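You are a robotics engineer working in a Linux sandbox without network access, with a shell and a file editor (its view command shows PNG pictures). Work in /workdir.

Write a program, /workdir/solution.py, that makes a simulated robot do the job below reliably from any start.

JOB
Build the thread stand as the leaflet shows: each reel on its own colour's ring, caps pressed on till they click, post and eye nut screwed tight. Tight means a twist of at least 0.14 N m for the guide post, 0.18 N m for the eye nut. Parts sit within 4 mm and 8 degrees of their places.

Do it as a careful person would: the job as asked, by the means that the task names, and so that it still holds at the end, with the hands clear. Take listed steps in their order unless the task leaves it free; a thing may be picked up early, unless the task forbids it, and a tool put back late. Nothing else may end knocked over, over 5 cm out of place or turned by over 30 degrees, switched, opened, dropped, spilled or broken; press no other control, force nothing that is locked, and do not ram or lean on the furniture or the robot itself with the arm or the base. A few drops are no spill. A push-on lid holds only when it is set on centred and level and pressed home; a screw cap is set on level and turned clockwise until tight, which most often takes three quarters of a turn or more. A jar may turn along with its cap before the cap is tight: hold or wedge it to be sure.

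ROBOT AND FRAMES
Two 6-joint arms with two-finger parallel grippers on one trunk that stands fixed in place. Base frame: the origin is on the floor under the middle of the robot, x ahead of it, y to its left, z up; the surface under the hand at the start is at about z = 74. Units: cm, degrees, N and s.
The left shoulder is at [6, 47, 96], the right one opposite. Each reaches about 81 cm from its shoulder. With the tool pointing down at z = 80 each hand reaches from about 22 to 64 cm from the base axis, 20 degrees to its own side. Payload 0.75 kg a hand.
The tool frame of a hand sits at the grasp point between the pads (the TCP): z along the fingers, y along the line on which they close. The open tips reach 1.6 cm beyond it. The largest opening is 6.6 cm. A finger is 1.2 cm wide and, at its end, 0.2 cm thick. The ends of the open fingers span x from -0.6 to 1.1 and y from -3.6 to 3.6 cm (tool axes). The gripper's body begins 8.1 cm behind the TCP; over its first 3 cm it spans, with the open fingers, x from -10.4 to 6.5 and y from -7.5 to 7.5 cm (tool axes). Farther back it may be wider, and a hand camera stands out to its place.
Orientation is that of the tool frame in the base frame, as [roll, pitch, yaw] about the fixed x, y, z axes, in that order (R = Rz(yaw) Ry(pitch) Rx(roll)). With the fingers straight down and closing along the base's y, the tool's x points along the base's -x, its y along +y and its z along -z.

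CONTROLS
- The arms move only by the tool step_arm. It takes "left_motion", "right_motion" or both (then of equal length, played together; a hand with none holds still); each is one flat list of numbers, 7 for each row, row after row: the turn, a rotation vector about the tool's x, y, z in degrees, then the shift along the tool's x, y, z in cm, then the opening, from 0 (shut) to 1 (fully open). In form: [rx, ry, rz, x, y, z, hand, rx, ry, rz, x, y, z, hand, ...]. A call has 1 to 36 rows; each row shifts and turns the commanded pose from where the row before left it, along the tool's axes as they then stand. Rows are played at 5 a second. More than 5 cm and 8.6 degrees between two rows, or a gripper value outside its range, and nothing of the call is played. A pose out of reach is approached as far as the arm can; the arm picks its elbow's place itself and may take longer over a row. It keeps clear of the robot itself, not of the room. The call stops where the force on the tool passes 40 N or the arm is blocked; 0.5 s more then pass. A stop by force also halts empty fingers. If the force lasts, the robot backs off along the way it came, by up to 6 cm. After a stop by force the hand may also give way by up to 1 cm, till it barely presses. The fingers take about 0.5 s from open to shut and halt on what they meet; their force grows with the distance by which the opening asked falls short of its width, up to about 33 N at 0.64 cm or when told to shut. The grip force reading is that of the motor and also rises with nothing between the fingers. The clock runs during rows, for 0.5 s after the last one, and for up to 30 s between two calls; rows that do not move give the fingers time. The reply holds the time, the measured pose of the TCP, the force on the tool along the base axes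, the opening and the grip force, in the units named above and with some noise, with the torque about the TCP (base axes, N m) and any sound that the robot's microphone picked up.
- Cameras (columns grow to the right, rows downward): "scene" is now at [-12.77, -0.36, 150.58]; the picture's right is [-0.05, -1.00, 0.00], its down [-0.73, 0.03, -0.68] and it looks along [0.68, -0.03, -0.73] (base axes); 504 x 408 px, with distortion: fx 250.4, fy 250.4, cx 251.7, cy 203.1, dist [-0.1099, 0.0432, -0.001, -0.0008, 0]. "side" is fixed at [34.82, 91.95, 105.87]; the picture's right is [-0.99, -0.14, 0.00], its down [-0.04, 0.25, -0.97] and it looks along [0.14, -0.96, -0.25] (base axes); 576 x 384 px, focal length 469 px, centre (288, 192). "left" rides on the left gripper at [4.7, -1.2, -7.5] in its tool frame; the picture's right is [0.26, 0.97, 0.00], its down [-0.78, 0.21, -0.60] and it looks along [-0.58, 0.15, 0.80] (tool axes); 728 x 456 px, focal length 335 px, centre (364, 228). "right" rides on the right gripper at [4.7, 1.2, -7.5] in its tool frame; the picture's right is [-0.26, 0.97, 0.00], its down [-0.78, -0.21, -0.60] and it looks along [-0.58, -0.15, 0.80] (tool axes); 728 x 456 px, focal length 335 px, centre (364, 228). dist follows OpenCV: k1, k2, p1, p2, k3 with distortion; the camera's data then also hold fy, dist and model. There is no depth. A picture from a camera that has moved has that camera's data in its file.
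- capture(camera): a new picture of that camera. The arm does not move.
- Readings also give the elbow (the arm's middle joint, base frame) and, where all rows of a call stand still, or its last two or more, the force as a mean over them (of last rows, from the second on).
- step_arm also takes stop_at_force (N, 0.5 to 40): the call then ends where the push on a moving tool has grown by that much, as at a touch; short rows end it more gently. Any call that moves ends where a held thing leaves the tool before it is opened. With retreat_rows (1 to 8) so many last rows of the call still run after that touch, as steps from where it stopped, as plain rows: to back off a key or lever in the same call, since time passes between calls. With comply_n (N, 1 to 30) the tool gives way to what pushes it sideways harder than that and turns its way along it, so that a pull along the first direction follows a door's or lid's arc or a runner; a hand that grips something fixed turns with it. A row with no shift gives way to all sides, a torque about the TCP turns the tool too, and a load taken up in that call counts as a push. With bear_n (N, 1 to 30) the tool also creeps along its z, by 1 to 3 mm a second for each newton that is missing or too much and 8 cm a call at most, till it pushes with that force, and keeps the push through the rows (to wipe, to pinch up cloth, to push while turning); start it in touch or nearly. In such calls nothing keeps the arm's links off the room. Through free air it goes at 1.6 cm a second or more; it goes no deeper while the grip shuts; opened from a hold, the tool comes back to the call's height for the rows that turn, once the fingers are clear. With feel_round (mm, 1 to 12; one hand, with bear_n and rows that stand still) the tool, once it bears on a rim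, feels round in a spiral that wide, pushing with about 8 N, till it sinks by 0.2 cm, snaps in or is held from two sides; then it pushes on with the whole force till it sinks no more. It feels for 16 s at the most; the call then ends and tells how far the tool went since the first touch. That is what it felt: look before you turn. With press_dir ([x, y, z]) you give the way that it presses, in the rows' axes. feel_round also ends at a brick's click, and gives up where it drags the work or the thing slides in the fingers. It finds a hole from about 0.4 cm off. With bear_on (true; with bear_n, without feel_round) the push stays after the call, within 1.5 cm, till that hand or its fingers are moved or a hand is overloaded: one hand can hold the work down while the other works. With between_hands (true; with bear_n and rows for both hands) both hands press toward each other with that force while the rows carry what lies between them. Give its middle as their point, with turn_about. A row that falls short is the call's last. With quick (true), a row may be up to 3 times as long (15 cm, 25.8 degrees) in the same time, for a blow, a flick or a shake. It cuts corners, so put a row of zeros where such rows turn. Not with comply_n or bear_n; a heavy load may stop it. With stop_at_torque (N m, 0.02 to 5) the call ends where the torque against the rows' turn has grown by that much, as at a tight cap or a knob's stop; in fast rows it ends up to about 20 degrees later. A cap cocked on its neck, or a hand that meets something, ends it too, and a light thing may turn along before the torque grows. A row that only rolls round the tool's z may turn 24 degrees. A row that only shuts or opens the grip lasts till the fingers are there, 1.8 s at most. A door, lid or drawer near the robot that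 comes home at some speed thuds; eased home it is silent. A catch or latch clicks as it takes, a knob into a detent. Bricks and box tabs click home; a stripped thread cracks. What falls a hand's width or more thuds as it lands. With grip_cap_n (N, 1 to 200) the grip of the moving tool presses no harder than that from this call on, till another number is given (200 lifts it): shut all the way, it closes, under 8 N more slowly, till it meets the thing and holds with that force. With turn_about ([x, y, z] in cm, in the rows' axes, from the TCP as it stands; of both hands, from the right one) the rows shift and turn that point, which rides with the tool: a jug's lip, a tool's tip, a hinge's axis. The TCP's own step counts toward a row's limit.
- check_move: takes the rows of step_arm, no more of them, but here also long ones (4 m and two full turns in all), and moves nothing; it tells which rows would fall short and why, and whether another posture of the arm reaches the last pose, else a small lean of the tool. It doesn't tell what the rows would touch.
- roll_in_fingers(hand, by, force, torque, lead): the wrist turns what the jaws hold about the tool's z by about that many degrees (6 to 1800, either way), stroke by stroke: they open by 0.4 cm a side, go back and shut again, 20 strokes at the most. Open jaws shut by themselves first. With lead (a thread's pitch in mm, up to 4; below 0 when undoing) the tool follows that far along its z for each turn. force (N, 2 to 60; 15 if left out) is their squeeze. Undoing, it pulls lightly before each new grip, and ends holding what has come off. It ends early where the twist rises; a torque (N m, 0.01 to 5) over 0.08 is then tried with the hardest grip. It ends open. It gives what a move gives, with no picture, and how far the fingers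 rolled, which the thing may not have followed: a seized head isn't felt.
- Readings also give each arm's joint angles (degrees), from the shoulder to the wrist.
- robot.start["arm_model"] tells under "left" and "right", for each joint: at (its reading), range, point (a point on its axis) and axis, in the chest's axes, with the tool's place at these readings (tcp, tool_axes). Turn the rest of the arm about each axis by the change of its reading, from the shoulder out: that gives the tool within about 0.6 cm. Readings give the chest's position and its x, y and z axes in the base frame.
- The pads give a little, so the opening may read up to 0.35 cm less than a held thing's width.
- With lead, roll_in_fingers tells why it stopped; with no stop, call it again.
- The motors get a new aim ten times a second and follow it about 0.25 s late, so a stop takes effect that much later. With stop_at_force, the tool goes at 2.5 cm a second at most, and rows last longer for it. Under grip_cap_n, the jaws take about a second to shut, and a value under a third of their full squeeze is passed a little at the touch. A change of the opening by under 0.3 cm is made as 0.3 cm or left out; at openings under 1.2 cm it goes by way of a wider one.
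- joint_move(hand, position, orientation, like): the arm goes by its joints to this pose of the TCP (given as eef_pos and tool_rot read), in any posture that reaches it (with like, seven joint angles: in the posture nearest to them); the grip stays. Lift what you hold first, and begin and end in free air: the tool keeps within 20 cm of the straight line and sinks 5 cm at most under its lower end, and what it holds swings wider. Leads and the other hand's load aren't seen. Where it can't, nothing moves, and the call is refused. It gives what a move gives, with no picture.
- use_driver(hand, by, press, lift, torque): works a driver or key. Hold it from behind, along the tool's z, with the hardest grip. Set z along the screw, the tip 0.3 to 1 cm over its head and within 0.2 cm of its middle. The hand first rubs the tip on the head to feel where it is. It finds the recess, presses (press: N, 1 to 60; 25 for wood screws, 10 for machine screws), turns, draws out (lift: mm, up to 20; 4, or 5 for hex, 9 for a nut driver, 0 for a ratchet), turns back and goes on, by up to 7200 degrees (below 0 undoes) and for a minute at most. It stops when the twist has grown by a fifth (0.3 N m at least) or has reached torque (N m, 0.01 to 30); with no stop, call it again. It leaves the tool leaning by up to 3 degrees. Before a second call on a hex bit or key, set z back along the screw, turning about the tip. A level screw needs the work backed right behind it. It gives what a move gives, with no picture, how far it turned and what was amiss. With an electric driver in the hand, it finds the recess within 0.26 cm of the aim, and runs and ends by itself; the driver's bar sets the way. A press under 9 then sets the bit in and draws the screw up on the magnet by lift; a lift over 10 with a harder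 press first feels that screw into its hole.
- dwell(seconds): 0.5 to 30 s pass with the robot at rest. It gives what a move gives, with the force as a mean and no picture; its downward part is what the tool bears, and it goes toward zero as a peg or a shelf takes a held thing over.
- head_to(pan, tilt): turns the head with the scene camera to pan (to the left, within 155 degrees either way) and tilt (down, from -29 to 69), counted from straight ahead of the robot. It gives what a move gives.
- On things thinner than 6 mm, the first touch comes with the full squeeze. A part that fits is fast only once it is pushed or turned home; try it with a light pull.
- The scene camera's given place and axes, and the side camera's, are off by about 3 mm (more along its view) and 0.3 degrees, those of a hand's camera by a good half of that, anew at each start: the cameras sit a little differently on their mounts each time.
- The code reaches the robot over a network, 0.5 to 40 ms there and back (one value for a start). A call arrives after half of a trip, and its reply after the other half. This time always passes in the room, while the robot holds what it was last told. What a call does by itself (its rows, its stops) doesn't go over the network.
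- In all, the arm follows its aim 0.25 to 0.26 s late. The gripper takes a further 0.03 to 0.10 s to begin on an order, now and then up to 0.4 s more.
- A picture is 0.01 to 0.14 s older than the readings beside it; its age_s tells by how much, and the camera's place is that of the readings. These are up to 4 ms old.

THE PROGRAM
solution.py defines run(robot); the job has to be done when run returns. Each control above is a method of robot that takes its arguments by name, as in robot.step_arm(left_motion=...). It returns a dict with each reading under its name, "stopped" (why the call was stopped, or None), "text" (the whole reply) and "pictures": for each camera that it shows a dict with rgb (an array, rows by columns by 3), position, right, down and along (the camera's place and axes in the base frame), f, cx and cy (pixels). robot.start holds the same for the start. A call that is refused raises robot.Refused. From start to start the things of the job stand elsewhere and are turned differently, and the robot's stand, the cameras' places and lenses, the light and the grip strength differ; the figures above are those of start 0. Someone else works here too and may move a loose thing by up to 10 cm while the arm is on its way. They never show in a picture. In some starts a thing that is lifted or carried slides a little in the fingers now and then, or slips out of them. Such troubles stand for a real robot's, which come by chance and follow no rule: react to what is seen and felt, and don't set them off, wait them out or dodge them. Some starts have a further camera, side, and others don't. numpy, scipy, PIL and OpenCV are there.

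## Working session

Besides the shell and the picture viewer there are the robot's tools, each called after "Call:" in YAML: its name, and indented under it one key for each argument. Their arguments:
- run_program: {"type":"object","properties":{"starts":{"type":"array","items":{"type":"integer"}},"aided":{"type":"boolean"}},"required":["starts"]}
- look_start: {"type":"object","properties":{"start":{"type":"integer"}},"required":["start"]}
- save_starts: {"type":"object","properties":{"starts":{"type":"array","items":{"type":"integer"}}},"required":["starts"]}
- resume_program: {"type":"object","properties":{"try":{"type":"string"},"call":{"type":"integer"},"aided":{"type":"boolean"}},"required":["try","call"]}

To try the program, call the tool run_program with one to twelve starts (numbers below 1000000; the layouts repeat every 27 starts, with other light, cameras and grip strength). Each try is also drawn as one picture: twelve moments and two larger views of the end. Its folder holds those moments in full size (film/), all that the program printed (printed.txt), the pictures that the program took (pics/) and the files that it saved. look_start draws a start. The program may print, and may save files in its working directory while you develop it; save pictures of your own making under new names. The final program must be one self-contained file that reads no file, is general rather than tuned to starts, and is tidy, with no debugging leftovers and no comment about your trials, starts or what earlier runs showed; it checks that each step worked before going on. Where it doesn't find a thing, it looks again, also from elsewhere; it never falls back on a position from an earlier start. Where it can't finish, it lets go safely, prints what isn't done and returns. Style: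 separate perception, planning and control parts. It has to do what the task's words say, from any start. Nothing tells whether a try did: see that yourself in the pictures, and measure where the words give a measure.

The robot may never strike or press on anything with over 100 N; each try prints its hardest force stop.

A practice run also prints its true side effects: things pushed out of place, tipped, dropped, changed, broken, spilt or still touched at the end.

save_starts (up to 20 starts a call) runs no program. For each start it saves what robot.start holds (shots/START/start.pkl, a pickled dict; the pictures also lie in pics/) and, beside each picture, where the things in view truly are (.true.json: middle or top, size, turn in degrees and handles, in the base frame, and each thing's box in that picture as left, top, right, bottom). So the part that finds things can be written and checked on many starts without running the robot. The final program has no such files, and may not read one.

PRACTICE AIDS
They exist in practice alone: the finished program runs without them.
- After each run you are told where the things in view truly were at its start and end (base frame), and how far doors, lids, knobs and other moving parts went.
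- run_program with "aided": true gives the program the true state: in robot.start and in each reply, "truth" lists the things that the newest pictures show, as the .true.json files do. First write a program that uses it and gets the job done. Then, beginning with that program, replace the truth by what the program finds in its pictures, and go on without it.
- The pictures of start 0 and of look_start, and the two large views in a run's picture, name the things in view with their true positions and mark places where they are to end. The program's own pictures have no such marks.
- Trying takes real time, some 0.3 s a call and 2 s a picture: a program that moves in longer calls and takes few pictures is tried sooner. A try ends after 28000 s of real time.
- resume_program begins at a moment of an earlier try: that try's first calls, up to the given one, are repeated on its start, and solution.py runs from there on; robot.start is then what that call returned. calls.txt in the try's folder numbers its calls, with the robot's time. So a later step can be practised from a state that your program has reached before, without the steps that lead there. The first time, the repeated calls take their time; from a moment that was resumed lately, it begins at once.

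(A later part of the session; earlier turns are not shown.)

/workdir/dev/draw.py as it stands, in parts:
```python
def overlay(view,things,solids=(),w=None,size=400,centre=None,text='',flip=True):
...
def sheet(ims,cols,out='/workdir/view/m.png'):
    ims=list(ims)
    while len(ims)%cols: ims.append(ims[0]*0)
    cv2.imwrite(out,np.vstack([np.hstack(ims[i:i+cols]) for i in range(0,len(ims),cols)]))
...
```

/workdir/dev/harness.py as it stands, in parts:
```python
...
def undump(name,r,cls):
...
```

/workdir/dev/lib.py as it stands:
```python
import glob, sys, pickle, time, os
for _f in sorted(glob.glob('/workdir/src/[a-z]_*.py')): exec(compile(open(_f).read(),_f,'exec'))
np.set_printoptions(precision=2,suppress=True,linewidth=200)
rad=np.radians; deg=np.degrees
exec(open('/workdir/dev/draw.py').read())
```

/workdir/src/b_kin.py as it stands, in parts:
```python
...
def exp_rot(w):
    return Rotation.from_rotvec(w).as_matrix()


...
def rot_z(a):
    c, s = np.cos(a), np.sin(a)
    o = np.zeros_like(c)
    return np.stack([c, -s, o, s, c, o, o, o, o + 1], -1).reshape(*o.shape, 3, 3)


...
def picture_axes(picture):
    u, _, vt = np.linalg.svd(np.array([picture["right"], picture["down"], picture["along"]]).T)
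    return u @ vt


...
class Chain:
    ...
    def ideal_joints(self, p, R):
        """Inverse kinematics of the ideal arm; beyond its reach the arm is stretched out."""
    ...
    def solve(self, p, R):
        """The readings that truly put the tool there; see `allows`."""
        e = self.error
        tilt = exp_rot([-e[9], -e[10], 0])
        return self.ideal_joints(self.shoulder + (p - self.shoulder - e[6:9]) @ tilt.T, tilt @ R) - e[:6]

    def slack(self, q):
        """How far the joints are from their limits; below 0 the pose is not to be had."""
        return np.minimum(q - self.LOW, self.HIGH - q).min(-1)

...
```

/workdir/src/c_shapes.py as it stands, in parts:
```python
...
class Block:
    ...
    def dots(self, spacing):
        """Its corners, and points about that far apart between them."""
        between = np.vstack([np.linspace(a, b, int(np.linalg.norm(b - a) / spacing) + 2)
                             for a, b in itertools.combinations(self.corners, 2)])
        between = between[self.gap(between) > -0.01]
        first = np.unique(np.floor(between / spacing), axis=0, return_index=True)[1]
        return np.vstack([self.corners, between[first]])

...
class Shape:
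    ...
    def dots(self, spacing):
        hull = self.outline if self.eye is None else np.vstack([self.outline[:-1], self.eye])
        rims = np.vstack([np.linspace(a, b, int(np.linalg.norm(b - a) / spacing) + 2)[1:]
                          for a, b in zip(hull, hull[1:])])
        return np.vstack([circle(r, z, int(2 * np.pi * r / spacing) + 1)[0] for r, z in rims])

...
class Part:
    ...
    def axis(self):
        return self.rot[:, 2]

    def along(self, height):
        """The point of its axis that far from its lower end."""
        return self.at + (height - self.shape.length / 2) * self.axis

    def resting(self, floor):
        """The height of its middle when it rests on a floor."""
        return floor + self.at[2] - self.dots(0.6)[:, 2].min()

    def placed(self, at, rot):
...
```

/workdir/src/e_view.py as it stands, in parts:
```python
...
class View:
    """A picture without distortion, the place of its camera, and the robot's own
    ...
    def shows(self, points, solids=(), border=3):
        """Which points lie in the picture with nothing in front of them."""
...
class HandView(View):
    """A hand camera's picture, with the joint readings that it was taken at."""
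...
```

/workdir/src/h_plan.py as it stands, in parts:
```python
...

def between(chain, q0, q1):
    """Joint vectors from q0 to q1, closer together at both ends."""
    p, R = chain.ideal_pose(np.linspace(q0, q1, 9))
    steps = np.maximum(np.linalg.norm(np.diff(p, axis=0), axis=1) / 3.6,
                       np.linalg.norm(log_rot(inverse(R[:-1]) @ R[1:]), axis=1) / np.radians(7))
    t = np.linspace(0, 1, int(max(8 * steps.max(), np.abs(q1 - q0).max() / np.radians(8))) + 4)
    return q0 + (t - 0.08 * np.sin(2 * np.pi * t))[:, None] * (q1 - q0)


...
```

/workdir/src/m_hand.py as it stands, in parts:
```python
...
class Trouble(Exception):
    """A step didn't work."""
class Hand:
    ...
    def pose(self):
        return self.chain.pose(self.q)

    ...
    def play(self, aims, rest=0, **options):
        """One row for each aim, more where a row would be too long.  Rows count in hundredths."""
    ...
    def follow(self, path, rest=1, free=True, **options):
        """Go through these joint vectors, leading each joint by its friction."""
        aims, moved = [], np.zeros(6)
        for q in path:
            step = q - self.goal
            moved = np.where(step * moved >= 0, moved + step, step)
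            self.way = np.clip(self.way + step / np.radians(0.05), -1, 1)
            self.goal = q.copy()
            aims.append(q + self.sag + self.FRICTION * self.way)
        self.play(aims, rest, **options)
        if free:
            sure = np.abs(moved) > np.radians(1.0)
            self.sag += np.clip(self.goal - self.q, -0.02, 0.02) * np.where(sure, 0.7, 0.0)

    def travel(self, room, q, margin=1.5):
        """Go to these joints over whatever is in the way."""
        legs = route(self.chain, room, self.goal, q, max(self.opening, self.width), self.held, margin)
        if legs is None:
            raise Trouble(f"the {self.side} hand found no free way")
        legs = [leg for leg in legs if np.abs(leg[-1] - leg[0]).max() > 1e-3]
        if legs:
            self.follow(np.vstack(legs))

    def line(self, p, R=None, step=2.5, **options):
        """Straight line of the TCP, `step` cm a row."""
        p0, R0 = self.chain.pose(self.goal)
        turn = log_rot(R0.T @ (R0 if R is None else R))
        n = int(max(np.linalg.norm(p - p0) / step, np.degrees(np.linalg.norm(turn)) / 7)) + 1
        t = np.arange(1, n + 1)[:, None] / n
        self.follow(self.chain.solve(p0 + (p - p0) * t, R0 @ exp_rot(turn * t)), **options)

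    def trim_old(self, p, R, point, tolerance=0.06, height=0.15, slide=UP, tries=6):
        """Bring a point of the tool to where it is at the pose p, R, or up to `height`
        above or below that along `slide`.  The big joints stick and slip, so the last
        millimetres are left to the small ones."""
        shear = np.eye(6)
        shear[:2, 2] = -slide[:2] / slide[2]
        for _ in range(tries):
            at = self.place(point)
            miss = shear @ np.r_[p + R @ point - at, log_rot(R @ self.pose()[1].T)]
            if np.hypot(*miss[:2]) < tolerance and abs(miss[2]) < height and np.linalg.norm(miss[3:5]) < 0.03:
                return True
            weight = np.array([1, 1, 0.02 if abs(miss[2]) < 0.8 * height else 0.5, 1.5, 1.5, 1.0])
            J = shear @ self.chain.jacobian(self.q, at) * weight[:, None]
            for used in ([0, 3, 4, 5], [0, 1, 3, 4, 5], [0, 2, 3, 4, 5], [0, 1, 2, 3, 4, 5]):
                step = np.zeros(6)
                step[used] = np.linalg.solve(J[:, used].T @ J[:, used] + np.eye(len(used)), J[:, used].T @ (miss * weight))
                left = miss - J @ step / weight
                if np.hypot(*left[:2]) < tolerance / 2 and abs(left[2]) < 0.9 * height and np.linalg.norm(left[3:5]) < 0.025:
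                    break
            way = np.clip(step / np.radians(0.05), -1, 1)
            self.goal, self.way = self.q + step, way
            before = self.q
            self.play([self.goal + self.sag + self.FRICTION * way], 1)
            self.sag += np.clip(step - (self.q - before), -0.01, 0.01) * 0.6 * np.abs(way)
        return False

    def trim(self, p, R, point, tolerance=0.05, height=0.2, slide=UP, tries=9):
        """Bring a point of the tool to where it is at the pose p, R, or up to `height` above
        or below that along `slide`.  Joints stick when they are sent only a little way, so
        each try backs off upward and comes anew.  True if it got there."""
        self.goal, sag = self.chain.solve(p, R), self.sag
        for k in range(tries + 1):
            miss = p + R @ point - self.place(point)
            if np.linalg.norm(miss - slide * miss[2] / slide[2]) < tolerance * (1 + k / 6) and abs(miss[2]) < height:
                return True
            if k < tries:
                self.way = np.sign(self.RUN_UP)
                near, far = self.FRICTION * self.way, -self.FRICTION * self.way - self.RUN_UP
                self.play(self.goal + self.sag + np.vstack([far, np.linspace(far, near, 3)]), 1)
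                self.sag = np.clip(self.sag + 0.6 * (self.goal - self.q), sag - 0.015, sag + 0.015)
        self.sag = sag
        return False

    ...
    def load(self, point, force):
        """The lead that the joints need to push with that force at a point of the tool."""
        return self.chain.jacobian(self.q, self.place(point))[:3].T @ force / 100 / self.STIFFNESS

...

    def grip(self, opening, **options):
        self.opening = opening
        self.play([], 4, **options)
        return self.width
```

Call:
resume_program:
  try: "012_start18"
  call: 400
  aided: true

```text
start 18: the program ran to its end; ended at 845 s after 99 calls; force stops 0; side effects: none; picture: runs/017_start18/film.png
truly, at the start (base frame, cm): thread stand base middle [52.5, -2.5, 77.2], turned -90.0 degrees; spindle middle [56.5, 26.5, 79.4], turned -90.0 degrees; teal silk reel middle [36.7, -17.9, 76.5], turned -2.0 degrees; spindle middle [56.5, 21.5, 79.4], turned -90.0 degrees; silver silk reel middle [61.9, 28.5, 76.5], turned -3.0 degrees; spindle middle [56.5, 16.5, 79.4], turned -90.0 degrees; blue silk reel middle [37.8, 38.7, 75.4], turned -70.0 degrees; spindle middle [56.5, 11.5, 79.4], turned -90.0 degrees; green silk reel middle [43.0, -23.9, 76.5], turned -3.0 degrees; tension disc middle [56.5, -23.5, 75.5], turned -90.0 degrees; reel cap middle [50.3, 10.7, 75.7], turned -173.0 degrees; reel cap middle [42.0, 26.4, 75.7], turned -40.0 degrees; reel cap middle [41.0, -35.1, 75.7], turned 16.0 degrees; reel cap middle [56.2, -41.2, 74.6], turned 85.0 degrees; guide post middle [56.5, -16.5, 82.7], turned -90.0 degrees; eye nut middle [53.7, -35.8, 76.4], turned -5.0 degrees
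truly, at the end (base frame, cm): thread stand base middle [41.1, -6.1, 77.2], turned -91.0 degrees; teal silk reel middle [36.7, -17.9, 76.5], turned -175.0 degrees; spindle middle [56.5, 21.5, 79.4], turned -90.0 degrees; silver silk reel middle [61.9, 28.5, 76.5], turned -175.0 degrees; spindle middle [56.5, 16.5, 79.4], turned -90.0 degrees; blue silk reel middle [45.3, -10.3, 81.2], turned -91.0 degrees; green silk reel middle [45.4, -2.0, 81.2], turned 159.0 degrees; tension disc middle [56.5, -23.5, 75.5], turned -90.0 degrees; reel cap middle [50.3, 10.7, 75.7], turned -173.0 degrees; reel cap middle [42.0, 26.4, 75.7], turned -41.0 degrees; reel cap middle [45.4, -2.0, 84.9], turned 81.0 degrees; reel cap middle [45.3, -10.4, 84.9], turned 111.0 degrees; guide post middle [41.1, -6.1, 85.9], turned -88.0 degrees; eye nut middle [53.8, -35.6, 76.4], turned 73.0 degrees; thread stand board middle [49.5, -2.5, 75.3], turned -90.0 degrees; thread stand leaflet middle [78.6, 8.6, 87.3], turned -84.0 degrees
d stand base', [41.1, -6.1, 77.2], -90.0), ('guide post', [41.1, -6.1, 85.9], -64.0)]
  468 t818 gripped [-0.20 -0.17 -1.04] j6 -150.0 lag 0.26 M [0.03, -0.1, 0.01] [-3.48 -4.87  1.22] 2.55 8.6
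  470 t821 cap 6 [-0.06 -0.18 -1.02] j6 -136.1 lag 0.39 M [0.12, 0.0, 0.19] [ -8.  -10.8  -4.3] 2.49 4.8
  471 t822    again [-0.08 -0.18 -1.02] j6 -136.2 lag 0.42 M [0.12, -0.04, 0.15] [ -7.02 -10.18  -3.54] 2.49 4.3
    [('thread stand base', [41.1, -6.1, 77.2], -90.0), ('guide post', [41.1, -6.1, 85.9], -68.0)]
  474 t824 cap 9 [-0.03 -0.19 -1.02] j6 -122.6 lag 0.93 M [-0.01, 0.11, 0.33] [-1.8 -5.4 -0.9] 2.49 10.0
  475 t825    again [-0.03 -0.17 -1.02] j6 -122.6 lag 0.86 M [-0.02, 0.03, 0.27] [-1.88 -5.05 -0.69] 2.49 9.7
    [('thread stand base', [41.1, -6.1, 77.2], -90.0), ('guide post', [41.1, -6.1, 85.9], -79.0)]
  478 t828 cap 12 [-0.08 -0.23 -1.02] j6 -108.3 lag 0.66 M [0.06, -0.01, 0.23] [ -7.6 -10.8  -3.5] 2.55 11.8
  479 t829    again [-0.08 -0.23 -1.01] j6 -108.2 lag 0.56 M [0.1, 0.01, 0.26] [ -7.14 -10.78  -3.58] 2.55 11.3
    [('thread stand base', [41.1, -6.1, 77.2], -90.0), ('guide post', [41.1, -6.1, 85.9], -81.0)]
  482 t831 cap 16 [-0.04 -0.19 -1.00] j6 -94.8 lag 1.10 M [-0.14, 0.09, 0.32] [-1.3 -4.6  1.4] 2.49 14.1
  483 t832    again [-0.04 -0.19 -1.01] j6 -94.7 lag 1.00 M [-0.12, 0.09, 0.27] [-1.02 -3.48  1.59] 2.46 13.9
    [('thread stand base', [41.1, -6.1, 77.2], -90.0), ('guide post', [41.1, -6.1, 85.9], -81.0)]
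  486 t835 cap 20 [-0.16 -0.19 -0.99] j6 -80.8 lag 1.17 M [0.09, -0.13, 0.38] [ -9.7 -13.2  -4.2] 2.49 20.0
  487 t836    again [-0.18 -0.20 -0.99] j6 -80.6 lag 0.97 M [0.16, -0.14, 0.35] [ -9.33 -12.6   -2.98] 2.49 19.8
    [('thread stand base', [41.1, -6.1, 77.2], -91.0), ('guide post', [41.1, -6.1, 85.9], -88.0)]
  490 t838 cap 26 [-0.19 -0.09 -1.00] j6 -67.0 lag 1.30 M [-0.11, 0.06, 0.34] [ -7.8 -10.   -2.4] 2.49 20.8
  491 t839    again [-0.18 -0.08 -1.00] j6 -66.9 lag 1.20 M [-0.07, -0.01, 0.28] [-7.56 -9.87 -1.88] 2.49 20.5
    [('thread stand base', [41.1, -6.1, 77.2], -91.0), ('guide post', [41.1, -6.1, 85.9], -88.0)]
  494 t842 cap 200 [-0.17 0.08 -1.01] j6 -53.3 lag 1.57 M [-0.05, 0.07, 0.62] [-5.7 -7.1 -1.5] 2.46 31.3
  495 t842    again [-0.16 0.09 -1.01] j6 -53.2 lag 1.47 M [0.05, 0.04, 0.59] [-5.03 -7.01 -1.27] 2.46 31.2
    [('thread stand base', [41.1, -6.1, 77.2], -91.0), ('guide post', [41.1, -6.1, 85.9], -88.0)]
    [('thread stand base', [41.1, -6.1, 77.2], -91.0), ('guide post', [41.1, -6.1, 85.9], -88.0)]
```

Call:
run_program:
  starts: [0,18]
  aided: true

```text
start 0: the program ran to its end; ended at 451 s after 353 calls; force stops 0; side effects: none; picture: runs/018_start0/film.png
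truly, at the start (base frame, cm): thread stand base middle [47.5, 2.5, 77.2], turned -90.0 degrees; spindle middle [51.5, 31.5, 79.4], turned -90.0 degrees; teal silk reel middle [40.9, -11.1, 76.5], turned -2.0 degrees; spindle middle [51.5, 26.5, 79.4], turned -90.0 degrees; silver silk reel middle [55.5, 31.4, 76.5], turned -2.0 degrees; spindle middle [51.5, 21.5, 79.4], turned -90.0 degrees; blue silk reel middle [38.4, 36.9, 76.5], turned 69.0 degrees; spindle middle [51.5, 16.5, 79.4], turned -90.0 degrees; green silk reel middle [31.0, -12.7, 76.5], turned -3.0 degrees; tension disc middle [55.4, -21.7, 75.5], turned -169.0 degrees; reel cap middle [46.6, 24.1, 75.7], turned 33.0 degrees; reel cap middle [38.1, 41.8, 74.6], turned -128.0 degrees; reel cap middle [57.9, -26.7, 75.7], turned 164.0 degrees; reel cap middle [46.2, -25.9, 75.7], turned 78.0 degrees; guide post middle [51.5, -11.5, 82.7], turned -90.0 degrees; eye nut middle [51.9, -31.7, 76.4], turned -133.0 degrees
truly, at the end (base frame, cm): thread stand base middle [47.5, 2.5, 77.2], turned -90.0 degrees; spindle middle [51.5, 31.5, 79.4], turned -90.0 degrees; teal silk reel middle [40.9, -11.1, 76.5], turned -2.0 degrees; spindle middle [51.5, 26.5, 79.4], turned -90.0 degrees; silver silk reel middle [55.5, 31.4, 76.5], turned -2.0 degrees; spindle middle [51.5, 21.5, 79.4], turned -90.0 degrees; blue silk reel middle [38.4, 36.9, 76.5], turned 69.0 degrees; spindle middle [51.5, 16.5, 79.4], turned -90.0 degrees; green silk reel middle [31.0, -12.7, 76.5], turned -3.0 degrees; tension disc middle [55.4, -21.7, 75.5], turned -169.0 degrees; reel cap middle [46.6, 24.1, 75.7], turned 33.0 degrees; reel cap middle [38.1, 41.8, 74.6], turned -128.0 degrees; reel cap middle [57.9, -26.7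, 75.7], turned 164.0 degrees; reel cap middle [46.2, -25.9, 75.7], turned 78.0 degrees; guide post middle [51.5, -11.5, 82.7], turned -90.0 degrees; eye nut middle [51.9, -31.7, 76.4], turned -133.0 degrees
trim tries [5 4 9 7 4 2 1] ok 1.00 xy [0.05 0.07 0.09] z [0.05 0.19] before [0.13 0.21 0.45] [-0.49 -0.02  0.54]
trim_old tries [ 3  5  2  2  2  1 17] ok 0.47 xy [0.05 0.26 0.4 ] z [0.1  0.25] before [0.1  0.24 0.3 ] [-0.55 -0.11  0.2 ]

start 18: the program ran to its end; ended at 504 s after 388 calls; force stops 0; side effects: none; picture: runs/018_start18/film.png
truly, at the start (base frame, cm): thread stand base middle [52.5, -2.5, 77.2], turned -90.0 degrees; spindle middle [56.5, 26.5, 79.4], turned -90.0 degrees; teal silk reel middle [36.7, -17.9, 76.5], turned -2.0 degrees; spindle middle [56.5, 21.5, 79.4], turned -90.0 degrees; silver silk reel middle [61.9, 28.5, 76.5], turned -3.0 degrees; spindle middle [56.5, 16.5, 79.4], turned -90.0 degrees; blue silk reel middle [37.8, 38.7, 75.4], turned -70.0 degrees; spindle middle [56.5, 11.5, 79.4], turned -90.0 degrees; green silk reel middle [43.0, -23.9, 76.5], turned -3.0 degrees; tension disc middle [56.5, -23.5, 75.5], turned -90.0 degrees; reel cap middle [50.3, 10.7, 75.7], turned -173.0 degrees; reel cap middle [42.0, 26.4, 75.7], turned -40.0 degrees; reel cap middle [41.0, -35.1, 75.7], turned 16.0 degrees; reel cap middle [56.2, -41.2, 74.6], turned 85.0 degrees; guide post middle [56.5, -16.5, 82.7], turned -90.0 degrees; eye nut middle [53.7, -35.8, 76.4], turned -5.0 degrees
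truly, at the end (base frame, cm): thread stand base middle [52.5, -2.5, 77.2], turned -90.0 degrees; spindle middle [56.5, 26.5, 79.4], turned -90.0 degrees; teal silk reel middle [36.7, -17.9, 76.5], turned -2.0 degrees; spindle middle [56.5, 21.5, 79.4], turned -90.0 degrees; silver silk reel middle [61.9, 28.5, 76.5], turned -3.0 degrees; spindle middle [56.5, 16.5, 79.4], turned -90.0 degrees; blue silk reel middle [37.8, 38.7, 75.4], turned -70.0 degrees; spindle middle [56.5, 11.5, 79.4], turned -90.0 degrees; green silk reel middle [43.0, -23.9, 76.5], turned -3.0 degrees; tension disc middle [56.5, -23.5, 75.5], turned -90.0 degrees; reel cap middle [50.3, 10.7, 75.7], turned -173.0 degrees; reel cap middle [42.0, 26.4, 75.7], turned -40.0 degrees; reel cap middle [41.0, -35.1, 75.7], turned 16.0 degrees; reel cap middle [56.2, -41.2, 74.6], turned 85.0 degrees; guide post middle [56.5, -16.5, 82.7], turned -90.0 degrees; eye nut middle [53.7, -35.8, 76.4], turned -5.0 degrees
trim tries [5 1 8 3 4 4 1 5 0 1] ok 1.00 xy [0.05 0.08 0.08] z [0.06 0.19] before [0.12 0.26 0.31] [-0.74 -0.03  0.82]
trim_old tries [ 4  3  2  2  4  3 14] ok 0.56 xy [0.04 0.19 0.26] z [0.09 0.7 ] before [0.11 0.2  0.3 ] [-0.82 -0.05  0.32]
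```

```bash
cd /workdir; head -38 runs/017_start18/printed.txt | cut -c1-170
```

```text
  402 t667 turned [0.01 -0.06 -0.52] j6 153.6 lag 0.49 M [0.02, -0.31, 0.11] [-11.8 -13.5  -2.4] 2.49 32.8
  411 t687 gripped [-0.19 -0.10 -0.58] j6 -150.1 lag 0.38 M [0.0, -0.08, 0.05] [-2.97 -4.69  2.88] 2.55 5.5
  412 t690 turn [-0.05 0.12 -0.61] j6 -50.4 lag 0.65 M [-0.02, 0.08, 0.1] [-3.2 -5.3 -3. ] 2.58 5.5
  413 t693 turn [0.13 -0.03 -0.62] j6 49.4 lag 0.47 M [0.11, -0.06, 0.11] [ 4.8  2.6 -4.3] 2.58 6.3
  414 t697 turn [-0.07 -0.23 -0.67] j6 149.3 lag 0.65 M [-0.01, 0.15, 0.12] [9.4 9.2 2.5] 2.58 6.0
    [('thread stand base', [41.2, -6.0, 77.2], -90.0), ('guide post', [41.2, -6.0, 86.3], -161.0)]
  422 t714 gripped [-0.43 -0.22 -0.72] j6 -150.0 lag 0.31 M [0.15, 0.04, 0.03] [-6.18 -8.34  0.03] 2.55 6.5
  423 t717 turn [-0.18 0.18 -0.73] j6 -50.3 lag 0.59 M [0.0, 0.06, 0.17] [-3.  -3.6 -2.5] 2.55 6.7
  424 t720 turn [0.15 -0.23 -0.72] j6 49.3 lag 0.59 M [0.05, -0.16, 0.14] [8.7 9.3 0. ] 2.55 6.5
  425 t724 turn [-0.29 -0.57 -0.78] j6 149.4 lag 0.54 M [-0.17, 0.11, 0.14] [7.1 5.8 1.7] 2.55 6.3
    [('thread stand base', [41.1, -6.2, 77.2], -90.0), ('guide post', [41.1, -6.2, 86.2], -99.0)]
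  434 t742 gripped [-0.20 -0.23 -0.79] j6 -150.0 lag 0.31 M [0.02, 0.1, 0.11] [ 0.37 -0.63  2.64] 2.55 5.9
  435 t746 turn [-0.15 -0.20 -0.82] j6 -50.4 lag 0.70 M [0.07, 0.02, 0.1] [-7.3 -7.6 -3. ] 2.55 6.4
  436 t749 turn [0.00 -0.21 -0.83] j6 49.0 lag 0.85 M [-0.18, 0.07, 0.13] [8.9 9.8 1.9] 2.55 6.1
  437 t752 turn [-0.20 -0.38 -0.90] j6 149.1 lag 0.80 M [-0.09, 0.16, 0.15] [6.9 6.3 3.1] 2.55 6.2
    [('thread stand base', [41.1, -6.1, 77.2], -90.0), ('guide post', [41.1, -6.1, 86.1], -33.0)]
  448 t774 gripped [-0.25 -0.23 -1.23] j6 -150.3 lag 0.42 M [0.02, -0.08, 0.06] [-4.21 -6.02  0.35] 2.55 5.9
  449 t778 turn [-0.21 -0.11 -1.02] j6 -50.7 lag 0.98 M [0.13, -0.08, 0.11] [-6.8 -9.5 -5.4] 2.49 4.6
  450 t781 turn [0.03 -0.19 -1.04] j6 49.1 lag 0.78 M [-0.12, -0.03, 0.11] [ 9.9 10.5 -2.7] 2.49 4.8
  451 t784 turn [-0.16 -0.36 -1.08] j6 149.3 lag 0.65 M [0.01, 0.09, 0.1] [9.1 7.7 0.1] 2.49 4.3
    [('thread stand base', [41.1, -6.1, 77.2], -90.0), ('guide post', [41.1, -6.1, 86.0], 36.0)]
  461 t805 gripped [-0.27 -0.28 -1.09] j6 -150.1 lag 0.39 M [0.05, -0.1, 0.05] [-3.4  -4.8   1.45] 2.49 6.7
  462 t808 turn [-0.17 -0.13 -1.10] j6 -50.2 lag 0.52 M [-0.06, 0.01, 0.21] [-7.5 -9.7 -3.2] 2.49 7.4
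    [('thread stand base', [41.1, -6.1, 77.2], -90.0), ('guide post', [41.1, -6.1, 85.9], -64.0)]
  468 t818 gripped [-0.20 -0.17 -1.04] j6 -150.0 lag 0.26 M [0.03, -0.1, 0.01] [-3.48 -4.87  1.22] 2.55 8.6
  470 t821 cap 6 [-0.06 -0.18 -1.02] j6 -136.1 lag 0.39 M [0.12, 0.0, 0.19] [ -8.  -10.8  -4.3] 2.49 4.8
  471 t822    again [-0.08 -0.18 -1.02] j6 -136.2 lag 0.42 M [0.12, -0.04, 0.15] [ -7.02 -10.18  -3.54] 2.49 4.3
    [('thread stand base', [41.1, -6.1, 77.2], -90.0), ('guide post', [41.1, -6.1, 85.9], -68.0)]
  474 t824 cap 9 [-0.03 -0.19 -1.02] j6 -122.6 lag 0.93 M [-0.01, 0.11, 0.33] [-1.8 -5.4 -0.9] 2.49 10.0
  475 t825    again [-0.03 -0.17 -1.02] j6 -122.6 lag 0.86 M [-0.02, 0.03, 0.27] [-1.88 -5.05 -0.69] 2.49 9.7
    [('thread stand base', [41.1, -6.1, 77.2], -90.0), ('guide post', [41.1, -6.1, 85.9], -79.0)]
  478 t828 cap 12 [-0.08 -0.23 -1.02] j6 -108.3 lag 0.66 M [0.06, -0.01, 0.23] [ -7.6 -10.8  -3.5] 2.55 11.8
  479 t829    again [-0.08 -0.23 -1.01] j6 -108.2 lag 0.56 M [0.1, 0.01, 0.26] [ -7.14 -10.78  -3.58] 2.55 11.3
    [('thread stand base', [41.1, -6.1, 77.2], -90.0), ('guide post', [41.1, -6.1, 85.9], -81.0)]
  482 t831 cap 16 [-0.04 -0.19 -1.00] j6 -94.8 lag 1.10 M [-0.14, 0.09, 0.32] [-1.3 -4.6  1.4] 2.49 14.1
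  483 t832    again [-0.04 -0.19 -1.01] j6 -94.7 lag 1.00 M [-0.12, 0.09, 0.27] [-1.02 -3.48  1.59] 2.46 13.9
    [('thread stand base', [41.1, -6.1, 77.2], -90.0), ('guide post', [41.1, -6.1, 85.9], -81.0)]
  486 t835 cap 20 [-0.16 -0.19 -0.99] j6 -80.8 lag 1.17 M [0.09, -0.13, 0.38] [ -9.7 -13.2  -4.2] 2.49 20.0
```

View /workdir/runs/012_start4/sheet0.jpg

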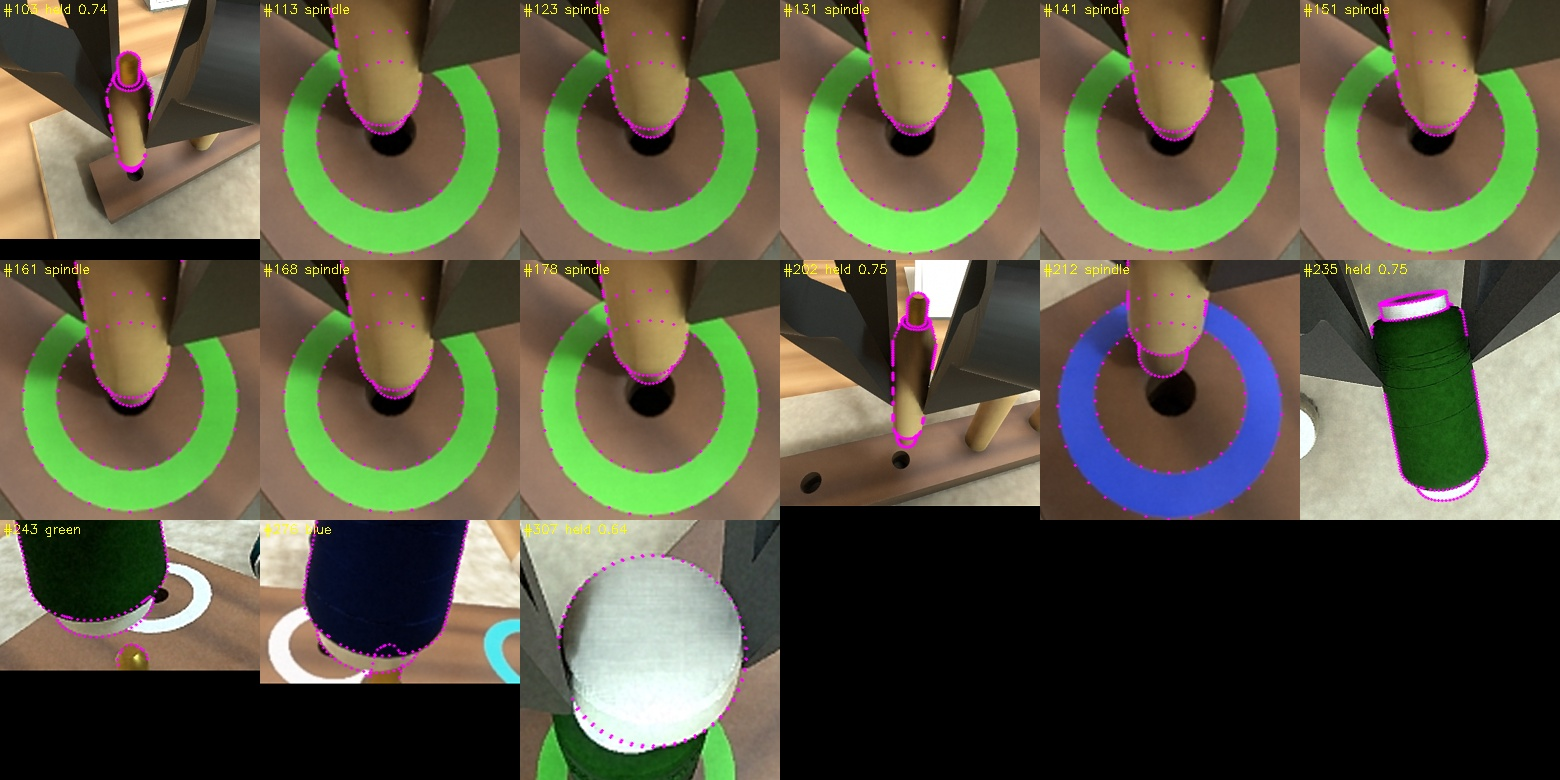

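```bash
cd /workdir; tail -32 runs/012_start4/printed.txt | cut -c1-200
```

```text
     bear r 0.16 t 0.04 z -6.69 F [ -2.9 -11.8   2.1]
    seen True [0.07 0.15 0.08] 0.3
#256 t419 take blue left [42.61 30.66 75.23] [-0.50 0.87 0.00] lean 42 pitch 48 hold [1.32 0.00 1.97]
    held [1.38 -0.04 1.92] 47 w 2.66
    #276 hover arc-miss r -0.05 t -0.02 h 0.52 shift [0.00 0.00]   peck r -0.18 t 0.04 z -0.69 F [-2.7  3.7  0.8]
     bear r -0.17 t 0.03 z -6.81 F [-6.4  6.6  1.4]
    seen True [0.01 -0.19 -0.04] 1.2
#290 t471 take cap right [47.31 -37.06 75.61] [0.00 0.00 1.00] lean 0 pitch 0 hold [0.35 0.00 1.27]
    held [0.36 -0.01 1.16] -4 w 2.44
      in hand moved [0.11 0.05 -0.23] 18.4 deg sup 0.64
   #308 step_arm stopped in row 3 (right hand): the force on the tool passed its limit at 40 N (the readings are from after the stop); the commanded pose is now the measured one ['heard: snap', 'stops
TROUBLE the right hand stopped: stopped in row 3 (right hand): the force on the tool passed its limit at 40 N (the readings are from after the stop); the commanded pose is now the measured one
Traceback (most recent call last):
  File "solution.py", line 32, in run
    if w.install(seat): break
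       ~~~~~~~~~^^^^^^
  File "/workdir/src/r_build.py", line 79, in install
    self.insert(ready[0], seat, ready[1])
    ~~~~~~~~~~~^^^^^^^^^^^^^^^^^^^^^^^^^^
  File "/workdir/src/r_build.py", line 58, in insert
    tip, R = self.enter(hand, seat, q)
             ~~~~~~~~~~^^^^^^^^^^^^^^^
  File "/workdir/src/r_build.py", line 47, in enter
    hand.trim(p, R, tip(), 0.15 if seat.shape is REEL else 0.05, 0.22, dip)
    ~~~~~~~~~^^^^^^^^^^^^^^^^^^^^^^^^^^^^^^^^^^^^^^^^^^^^^^^^^^^^^^^^^^^^^^
  File "/workdir/src/m_hand.py", line 143, in trim
    self.play([self.goal + self.sag + self.FRICTION * way], 1)
    ~~~~~~~~~^^^^^^^^^^^^^^^^^^^^^^^^^^^^^^^^^^^^^^^^^^^^^^^^^
  File "/workdir/src/m_hand.py", line 88, in play
    raise Trouble(f"the {self.side} hand stopped: {reply['stopped'] or 'out of reach'}")
<run_path>.Trouble: the right hand stopped: stopped in row 3 (right hand): the force on the tool passed its limit at 40 N (the readings are from after the stop); the commanded pose is now the measured
t 505.1
```

```bash
cd /workdir; sed -n 451,463p runs/012_start18/calls.txt | cut -c1-330; ls runs/012_start18/pics | tail -22 | tr '\n' ' '; python - <<'EOF'
exec(open('/workdir/dev/harness.py').read())
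import json
w=undump('/workdir/runs/012_start18/screw_post.pkl',None,Builder); c=w.chains[1]
for f in sorted(glob.glob('/workdir/runs/012_start18/pics/*right.json'))[-12:]:
    p=json.load(open(f)); p={k:np.array(v) for k,v in p.items()}; R=picture_axes(p)@c.eye_rot.T; q=c.ideal_joints(p['position']-R@c.eye_at,R); P,RR=c.pose(q)
    print(f[-15:],deg(q),P,'lean %.1f'%deg(math.acos(-RR[2,2])),RR[:,2])
EOF
```

```text
451 756.7 s step_arm
452 758.2 s step_arm
453 758.3 s capture
454 765.1 s step_arm
455 765.1 s capture
456 766.8 s step_arm
457 768.1 s step_arm
458 769.0 s step_arm
459 770.6 s step_arm
460 772.5 s step_arm
461 772.5 s capture
462 778.0 s step_arm
463 778.0 s capture
496_right.json 496_right.png 498_right.json 498_right.png 505_right.json 505_right.png 507_right.json 507_right.png 509_right.json 509_right.png 511_right.json 511_right.png 513_right.json 513_right.png 515_right.json 515_right.png 517_right.json 517_right.png 519_right.json 519_right.png 521_right.json 521_right.png /488_right.json [  5.14  69.83  34.33  21.14 109.43  19.05] [ 53.67 -35.9   78.23] lean 41.1 [-0.58  0.32 -0.75]
/496_right.json [  5.32  65.44  40.41  21.52 107.45  19.98] [ 53.08 -35.6   79.67] lean 41.0 [-0.57  0.33 -0.75]
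/498_right.json [ 41.94  46.08  83.9  -55.28  72.51 130.45] [ 50.59 -28.38  80.76] lean 51.9 [ 0.4  -0.68 -0.62]
/505_right.json [ 41.44  46.36  75.92 -55.2   78.   127.93] [ 52.82 -27.42  84.35] lean 53.6 [ 0.41 -0.69 -0.59]
/507_right.json [ 16.33  24.1   79.49  10.34  62.39 131.  ] [ 54.55 -29.47  94.67] lean 17.2 [ 0.17  0.24 -0.96]
/509_right.json [ 24.32  36.82  65.12  -1.96  76.1  113.89] [ 54.1  -25.99  90.12] lean 1.2 [ 0.02 -0.   -1.  ]
/511_right.json [22.89 40.13 75.63 -1.45 63.02  1.95] [ 53.18 -27.63  81.95] lean 0.3 [ 0.01  0.   -1.  ]
/513_right.json [22.65 42.36 77.27 -1.48 59.15  1.73] [ 53.05 -27.92  79.22] lean 0.3 [ 0.01  0.   -1.  ]
/515_right.json [24.53 30.69 80.34 -1.46 68.1   8.81] [ 50.23 -27.33  87.87] lean 0.0 [-0. -0. -1.]
/517_right.json [18.66 45.36 54.1   9.97 89.46 46.79] [ 54.01 -27.11  88.47] lean 15.0 [-0.22  0.14 -0.97]
/519_right.json [22.49 40.75 76.71 -1.42 62.13  1.59] [ 52.86 -28.13  80.9 ] lean 0.5 [-0.01 -0.   -1.  ]
/521_right.json [22.69 44.35 75.69 -1.53 58.77  1.83] [ 53.51 -27.72  78.17] lean 0.3 [ 0.01  0.   -1.  ]
```

```bash
cd /workdir; python - <<'EOF'
s=open('src/m_hand.py').read()
s=s[:s.index("    def trim_old(")]+s[s.index("    def trim(self"):]
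s=s.replace('''        self.follow(self.chain.solve(p0 + (p - p0) * t, R0 @ exp_rot(turn * t)), **options)
''','''        self.follow(self.joints_for(p0 + (p - p0) * t, R0 @ exp_rot(turn * t)), **options)

    def turn(self, point, at, angle, sink=0.0, **options):
        """Turn clockwise about the upright through `at`, keeping a point of the tool there."""
        self.follow(self.joints_for(*turning(self.chain.pose(self.goal)[1], point, at, angle, sink)), **options)

    def joints_for(self, p, R):
        q = self.chain.solve(p, R)
        if np.min(self.chain.slack(q)) < min(0.0, self.chain.slack(self.goal)) - 0.12:
            raise Trouble(f"the {self.side} hand doesn't reach there")
        return q
''')
s=s.replace("self.goal, sag = self.chain.solve(p, R), self.sag","self.goal, sag = self.joints_for(p, R), self.sag")
s=s.replace('''        if legs:
            self.follow(np.vstack(legs))
''','''        if legs:
            self.follow(np.vstack(legs), free=False)
            for _ in range(2):
                miss = np.clip(self.goal - self.q, -0.04, 0.04)
                self.sag = self.sag + 0.8 * miss
                if np.linalg.norm(self.pose()[0] - self.chain.pose(self.goal)[0]) < 0.6:
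                    break
                self.way = np.where(np.abs(miss) > 0.005, np.sign(miss), self.way)
                self.follow([self.goal], free=False)
''')
s=s.replace("            self.sag += np.clip(self.goal - self.q, -0.02, 0.02) * np.where(sure, 0.7, 0.0)","            self.sag = self.sag + np.clip(self.goal - self.q, -0.01, 0.01) * np.where(sure, 0.5, 0.0)")
s=s.replace('''    def grip(self, opening, **options):
        self.opening = opening
        self.play([], 4, **options)
        return self.width
''','''    def grip(self, opening, force=200):
        self.opening = opening
        self.play([], 4 if force > 30 else 7, grip_cap_n=force)
        return self.width

    def twist(self):
        """The torque with which the hand turns clockwise, the wrist's friction included."""
        first = self.reply[self.side + "_moment"][2]
        self.play([], 1)
        return (first + self.reply[self.side + "_moment"][2]) / 2
''')
open('src/m_hand.py','w').write(s)

s=open('src/h_plan.py').read()
s=s.replace('''def between(chain''','''def turning(R, point, at, angle, sink=0.0):
    """Tool poses that turn from R clockwise about the upright through `at`, with a point
    of the tool staying on it and sinking by `sink`."""
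    share = np.linspace(0, 1, int(abs(angle) / np.radians(7.6)) + 2)[1:]
    R = rot_z(-angle * share) @ R
    return at - sink * share[:, None] * UP - R @ point, R


def between(chain''')
open('src/h_plan.py','w').write(s)

s=open('src/c_shapes.py').read()
s=s.replace('''        return floor + self.at[2] - self.dots(0.6)[:, 2].min()
''','''        return floor + (self.shape.outline @ [math.hypot(*self.axis[:2]), -self.axis[2]]).max()
''')
open('src/c_shapes.py','w').write(s)
EOF
grep -n "settle\|follow_up" src/*.py dev/t6.py; cat dev/t6.py
```

```text
src/g_loose.py:142:def settle(part, bench):
src/g_loose.py:161:        settle(best[1], searches[0].bench)
src/g_loose.py:169:def follow_up(part, views, screens, spread=0.4):
src/p_job.py:122:            if follow_up(again, in_view(part.at), bench.screens()):
src/p_job.py:123:                settle(again, bench)
src/q_work.py:17:            if not follow_up(seen, views, bench.screens(part)):
src/q_work.py:20:            settle(seen, bench)
src/q_work.py:71:        if follow_up(seen, [hand.look()], self.bench.screens(part)):
src/q_work.py:72:            settle(seen, self.bench)
src/r_build.py:68:        shown = follow_up(seen, [view], self.bench.screens(), 0.15)
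exec(open('/workdir/dev/data.py').read())
ims=[]; np.random.seed(0); N=0; NV=int(sys.argv[2]); SC=[]
for f in [RUNS[int(i)] for i in sys.argv[1].split(',')]:
    w=load(f); B=bench_of(w)
    for t in w.truth:
        k=KIND.get(t['name'])
        if not k: continue
        vs=[v for v in w.views if v.tag in('look','sweep') and v.shows(t['at'][None],B.screens(),border=40)[0]]
        if not vs: print(w.name,k,'no view'); continue
        vs=sorted(vs,key=lambda v:angle_between(t['at']-v.at,v.rot[:,2])*10+np.linalg.norm(v.at-t['at'])); vs=[v for v in vs if v.side==vs[0].side][:NV]; v=vs[0]
        t0=time.time(); near=t['at']+np.r_[np.random.uniform(-1,1,2),0]; S=[Search(v,B,B.screens(),near[:2],(8,8),0.1) for v in vs]
        sc,p=identify(k,S,near,1.8); p=p or Part(KINDS[k][0],t["at"]); tilt=deg(math.acos(p.axis[2])); e=p.at-t['at']; te=abs(tilt-t['tilt'])
        if p.shape is REEL: te=min(te,abs(180-tilt-t['tilt']))
        N+=1; SC.append(sc)
        if sc<0.45 or np.abs(e).max()>0.45 or te>7:
            print(w.name,k,'%.2f'%sc,e,'tilt %.0f/%.0f'%(tilt,t['tilt']),'rest %.2f'%(p.at[2]-p.resting(B.floor(p.at))),'%.1fs'%(time.time()-t0))
            for v in vs: ims.append(overlay(v,[p],B.screens(),size=160,text='%s %s %.2f\n%.0f/%.0f'%(w.name,k,sc,tilt,t['tilt'])))
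print(N,np.percentile(SC,[0,5,25,50]))
sheet(ims,8)
```

```bash
cd /workdir; grep -v "hover\|in hand" runs/012_start0/printed.txt | cut -c1-170 | sed -n 6,50p; ls runs/012_start0/pics | head -60 | tr '\n' ' '; ls runs/012_start0/film
```

```text
#63 t184 take teal right [41.06 -11.42 76.30] [0.17 0.99 0.00] lean 42 pitch -132 hold [1.32 0.00 1.97]
    held [1.21 0.03 1.91] -130 w 2.65
#72 set_down [33.32 14.71 78.00] [-0.00 -0.00 -1.00] lean 49
    left [33.65 14.59 77.89] [-0.00 -0.00 -1.00]
#81 t222 take green right [31.06 -12.95 76.29] [0.38 0.92 -0.04] lean 2 pitch 90 hold [1.65 0.00 1.10]
    held [1.72 0.06 1.02] 90 w 2.65
#90 set_down [38.09 -28.32 76.44] [0.87 0.50 0.00] lean 0
    left [37.74 -27.92 76.38] [0.88 0.48 0.00]
#98 t246 take silver right [41.06 -11.42 76.29] [0.17 0.99 0.00] lean 36 pitch 126 hold [-0.70 0.00 1.86]
      follow_up silver False [-0.05 -0.11 0.32]
      follow_up silver False [0.18 -0.04 0.17]
#104 t266 study [41.06 -11.42 76.29] 2 missing ['silver']
TROUBLE the reel wasn't where it had been
#104 t266 haul [47.74 2.10 78.30] ['[37.00 2.10 78.30]', '[37.00 -4.00 78.30]']
    base [37.15 -3.93 78.30]
DUMP 137
#137 t313 take spindle left [51.90 31.11 79.34] [0.00 0.00 1.00] lean 5 pitch 6 hold [0.26 0.00 0.25]
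      follow_up spindle True [-0.11 0.00 0.41]
    held [0.24 0.07 0.24] 4 w 1.29
     bear r -0.07 t 0.07 z -1.37 F [-3.1  5.7 12.9]
    seen True [-0.03 0.07 0.23] 0.6
#171 t359 take spindle left [51.88 26.11 79.34] [0.00 0.00 1.00] lean 24 pitch 24 hold [0.41 0.00 1.24]
    held [0.42 0.07 1.26] 22 w 1.29
     bear r -0.09 t 0.11 z -1.40 F [-3.9  5.9 16. ]
    seen True [-0.03 0.01 0.11] 0.5
#204 t400 take green right [37.74 -27.92 76.38] [0.88 0.48 0.00] lean 42 pitch 48 hold [0.35 0.00 1.10]
    held [0.36 0.04 1.00] 48 w 2.65
     bear r 0.00 t -0.08 z -6.91 F [ 3.4 10.2 -1.1]
    seen True [0.27 -0.10 -0.06] 2.0
#237 t447 take blue left [38.93 36.60 76.46] [-0.98 -0.19 -0.00] lean 41 pitch -132 hold [1.32 0.00 1.97]
    held [1.36 0.06 1.91] -131 w 2.67
     bear r -0.06 t -0.05 z -6.77 F [-0.4 -1.   1.1]
    seen True [0.01 0.02 0.01] 0.6
#269 t492 take cap left [38.68 41.48 74.67] [0.00 0.00 1.00] lean 5 pitch 6 hold [0.37 0.00 1.27]
    held [0.39 0.09 1.49] 0 w 2.42
   #296 step_arm None ['heard: snap']
     bear r -0.13 t 0.02 z -1.04 F [ 1.1 -2.8 13.2]
    seen True [0.01 -0.11 0.06] 3.9
#300 t538 take cap right [46.21 -26.20 75.56] [0.00 0.00 1.00] lean 0 pitch 0 hold [0.35 0.00 1.27]
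    held [0.47 0.04 1.30] -5 w 2.44
   #329 step_arm None ['heard: snap']
     bear r 0.06 t -0.13 z -0.96 F [ 0.6  0.2 14.5]
    seen True [-0.12 -0.12 0.31] 6.8
#333 t583 take post right [51.64 -11.92 82.82] [0.00 0.00 1.00] lean 0 pitch 0 hold [0.35 0.00 5.00]
      follow_up post False [0.14 0.03 -0.11]
000_left.json 000_left.png 000_right.json 000_right.png 000_scene.json 000_scene.png 000_side.json 000_side.png 005_scene.json 005_scene.png 008_left.json 008_left.png 010_left.json 010_left.png 013_left.json 013_left.png 015_left.json 015_left.png 018_left.json 018_left.png 021_left.json 021_left.png 023_left.json 023_left.png 026_left.json 026_left.png 031_left.json 031_left.png 038_right.json 038_right.png 041_right.json 041_right.png 044_right.json 044_right.png 046_right.json 046_right.png 050_right.json 050_right.png 053_right.json 053_right.png 055_right.json 055_right.png 058_right.json 058_right.png 061_right.json 061_right.png 063_scene.json 063_scene.png 065_right.json 065_right.png 068_right.json 068_right.png 071_right.json 071_right.png 073_right.json 073_right.png 077_left.json 077_left.png 080_left.json 080_left.png 00_0s.png
01_54s.png
02_106s.png
03_230s.png
04_343s.png
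05_533s.png
06_739s.png
07_932s.png
08_1149s.png
09_1549s.png
10_1878s.png
11_2269s.png
```

```bash
cd /workdir; cat > dev/t10.py <<'EOF'
exec(open('/workdir/dev/harness.py').read())
import json
from PIL import Image
d='/workdir/runs/012_start0'; w=undump(d+'/hauled.pkl',None,Builder); C=dict(zip(SIDES,w.chains)); ims=[]
def loadview(f,C):
    p={k:(np.array(v) if isinstance(v,list) else v) for k,v in json.load(open(f)).items()}; p['rgb']=np.array(Image.open(f[:-4]+'png').convert('RGB')); side=f[:-5].split('_')[-1]
    if side not in C: return View(p,p['position'],picture_axes(p))
    c=C[side]; R=picture_axes(p)@c.eye_rot.T; return HandView(p,c,c.ideal_joints(p['position']-R@c.eye_at,R),4)
post=[p for p in w.bench.loose if p.shape is POST][0]
for f in sorted(glob.glob(d+'/pics/*.json'))[4:]:
    n=int(os.path.basename(f).split('_')[0])
    if n>420: continue
    try: v=loadview(f,C)
    except Exception as e: continue
    if v.shows(post.along(1)[None],[],20)[0] and ((post.at-v.at)@v.rot)[2]>5: ims.append(overlay(v,[post],[],size=150,text=str(n),centre=post.along(3),w=int(6*v.focal/np.linalg.norm(post.along(1)-v.at))))
print(len(ims)); sheet(ims[:50],10)
EOF
python dev/t10.py
```

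```text
37
```

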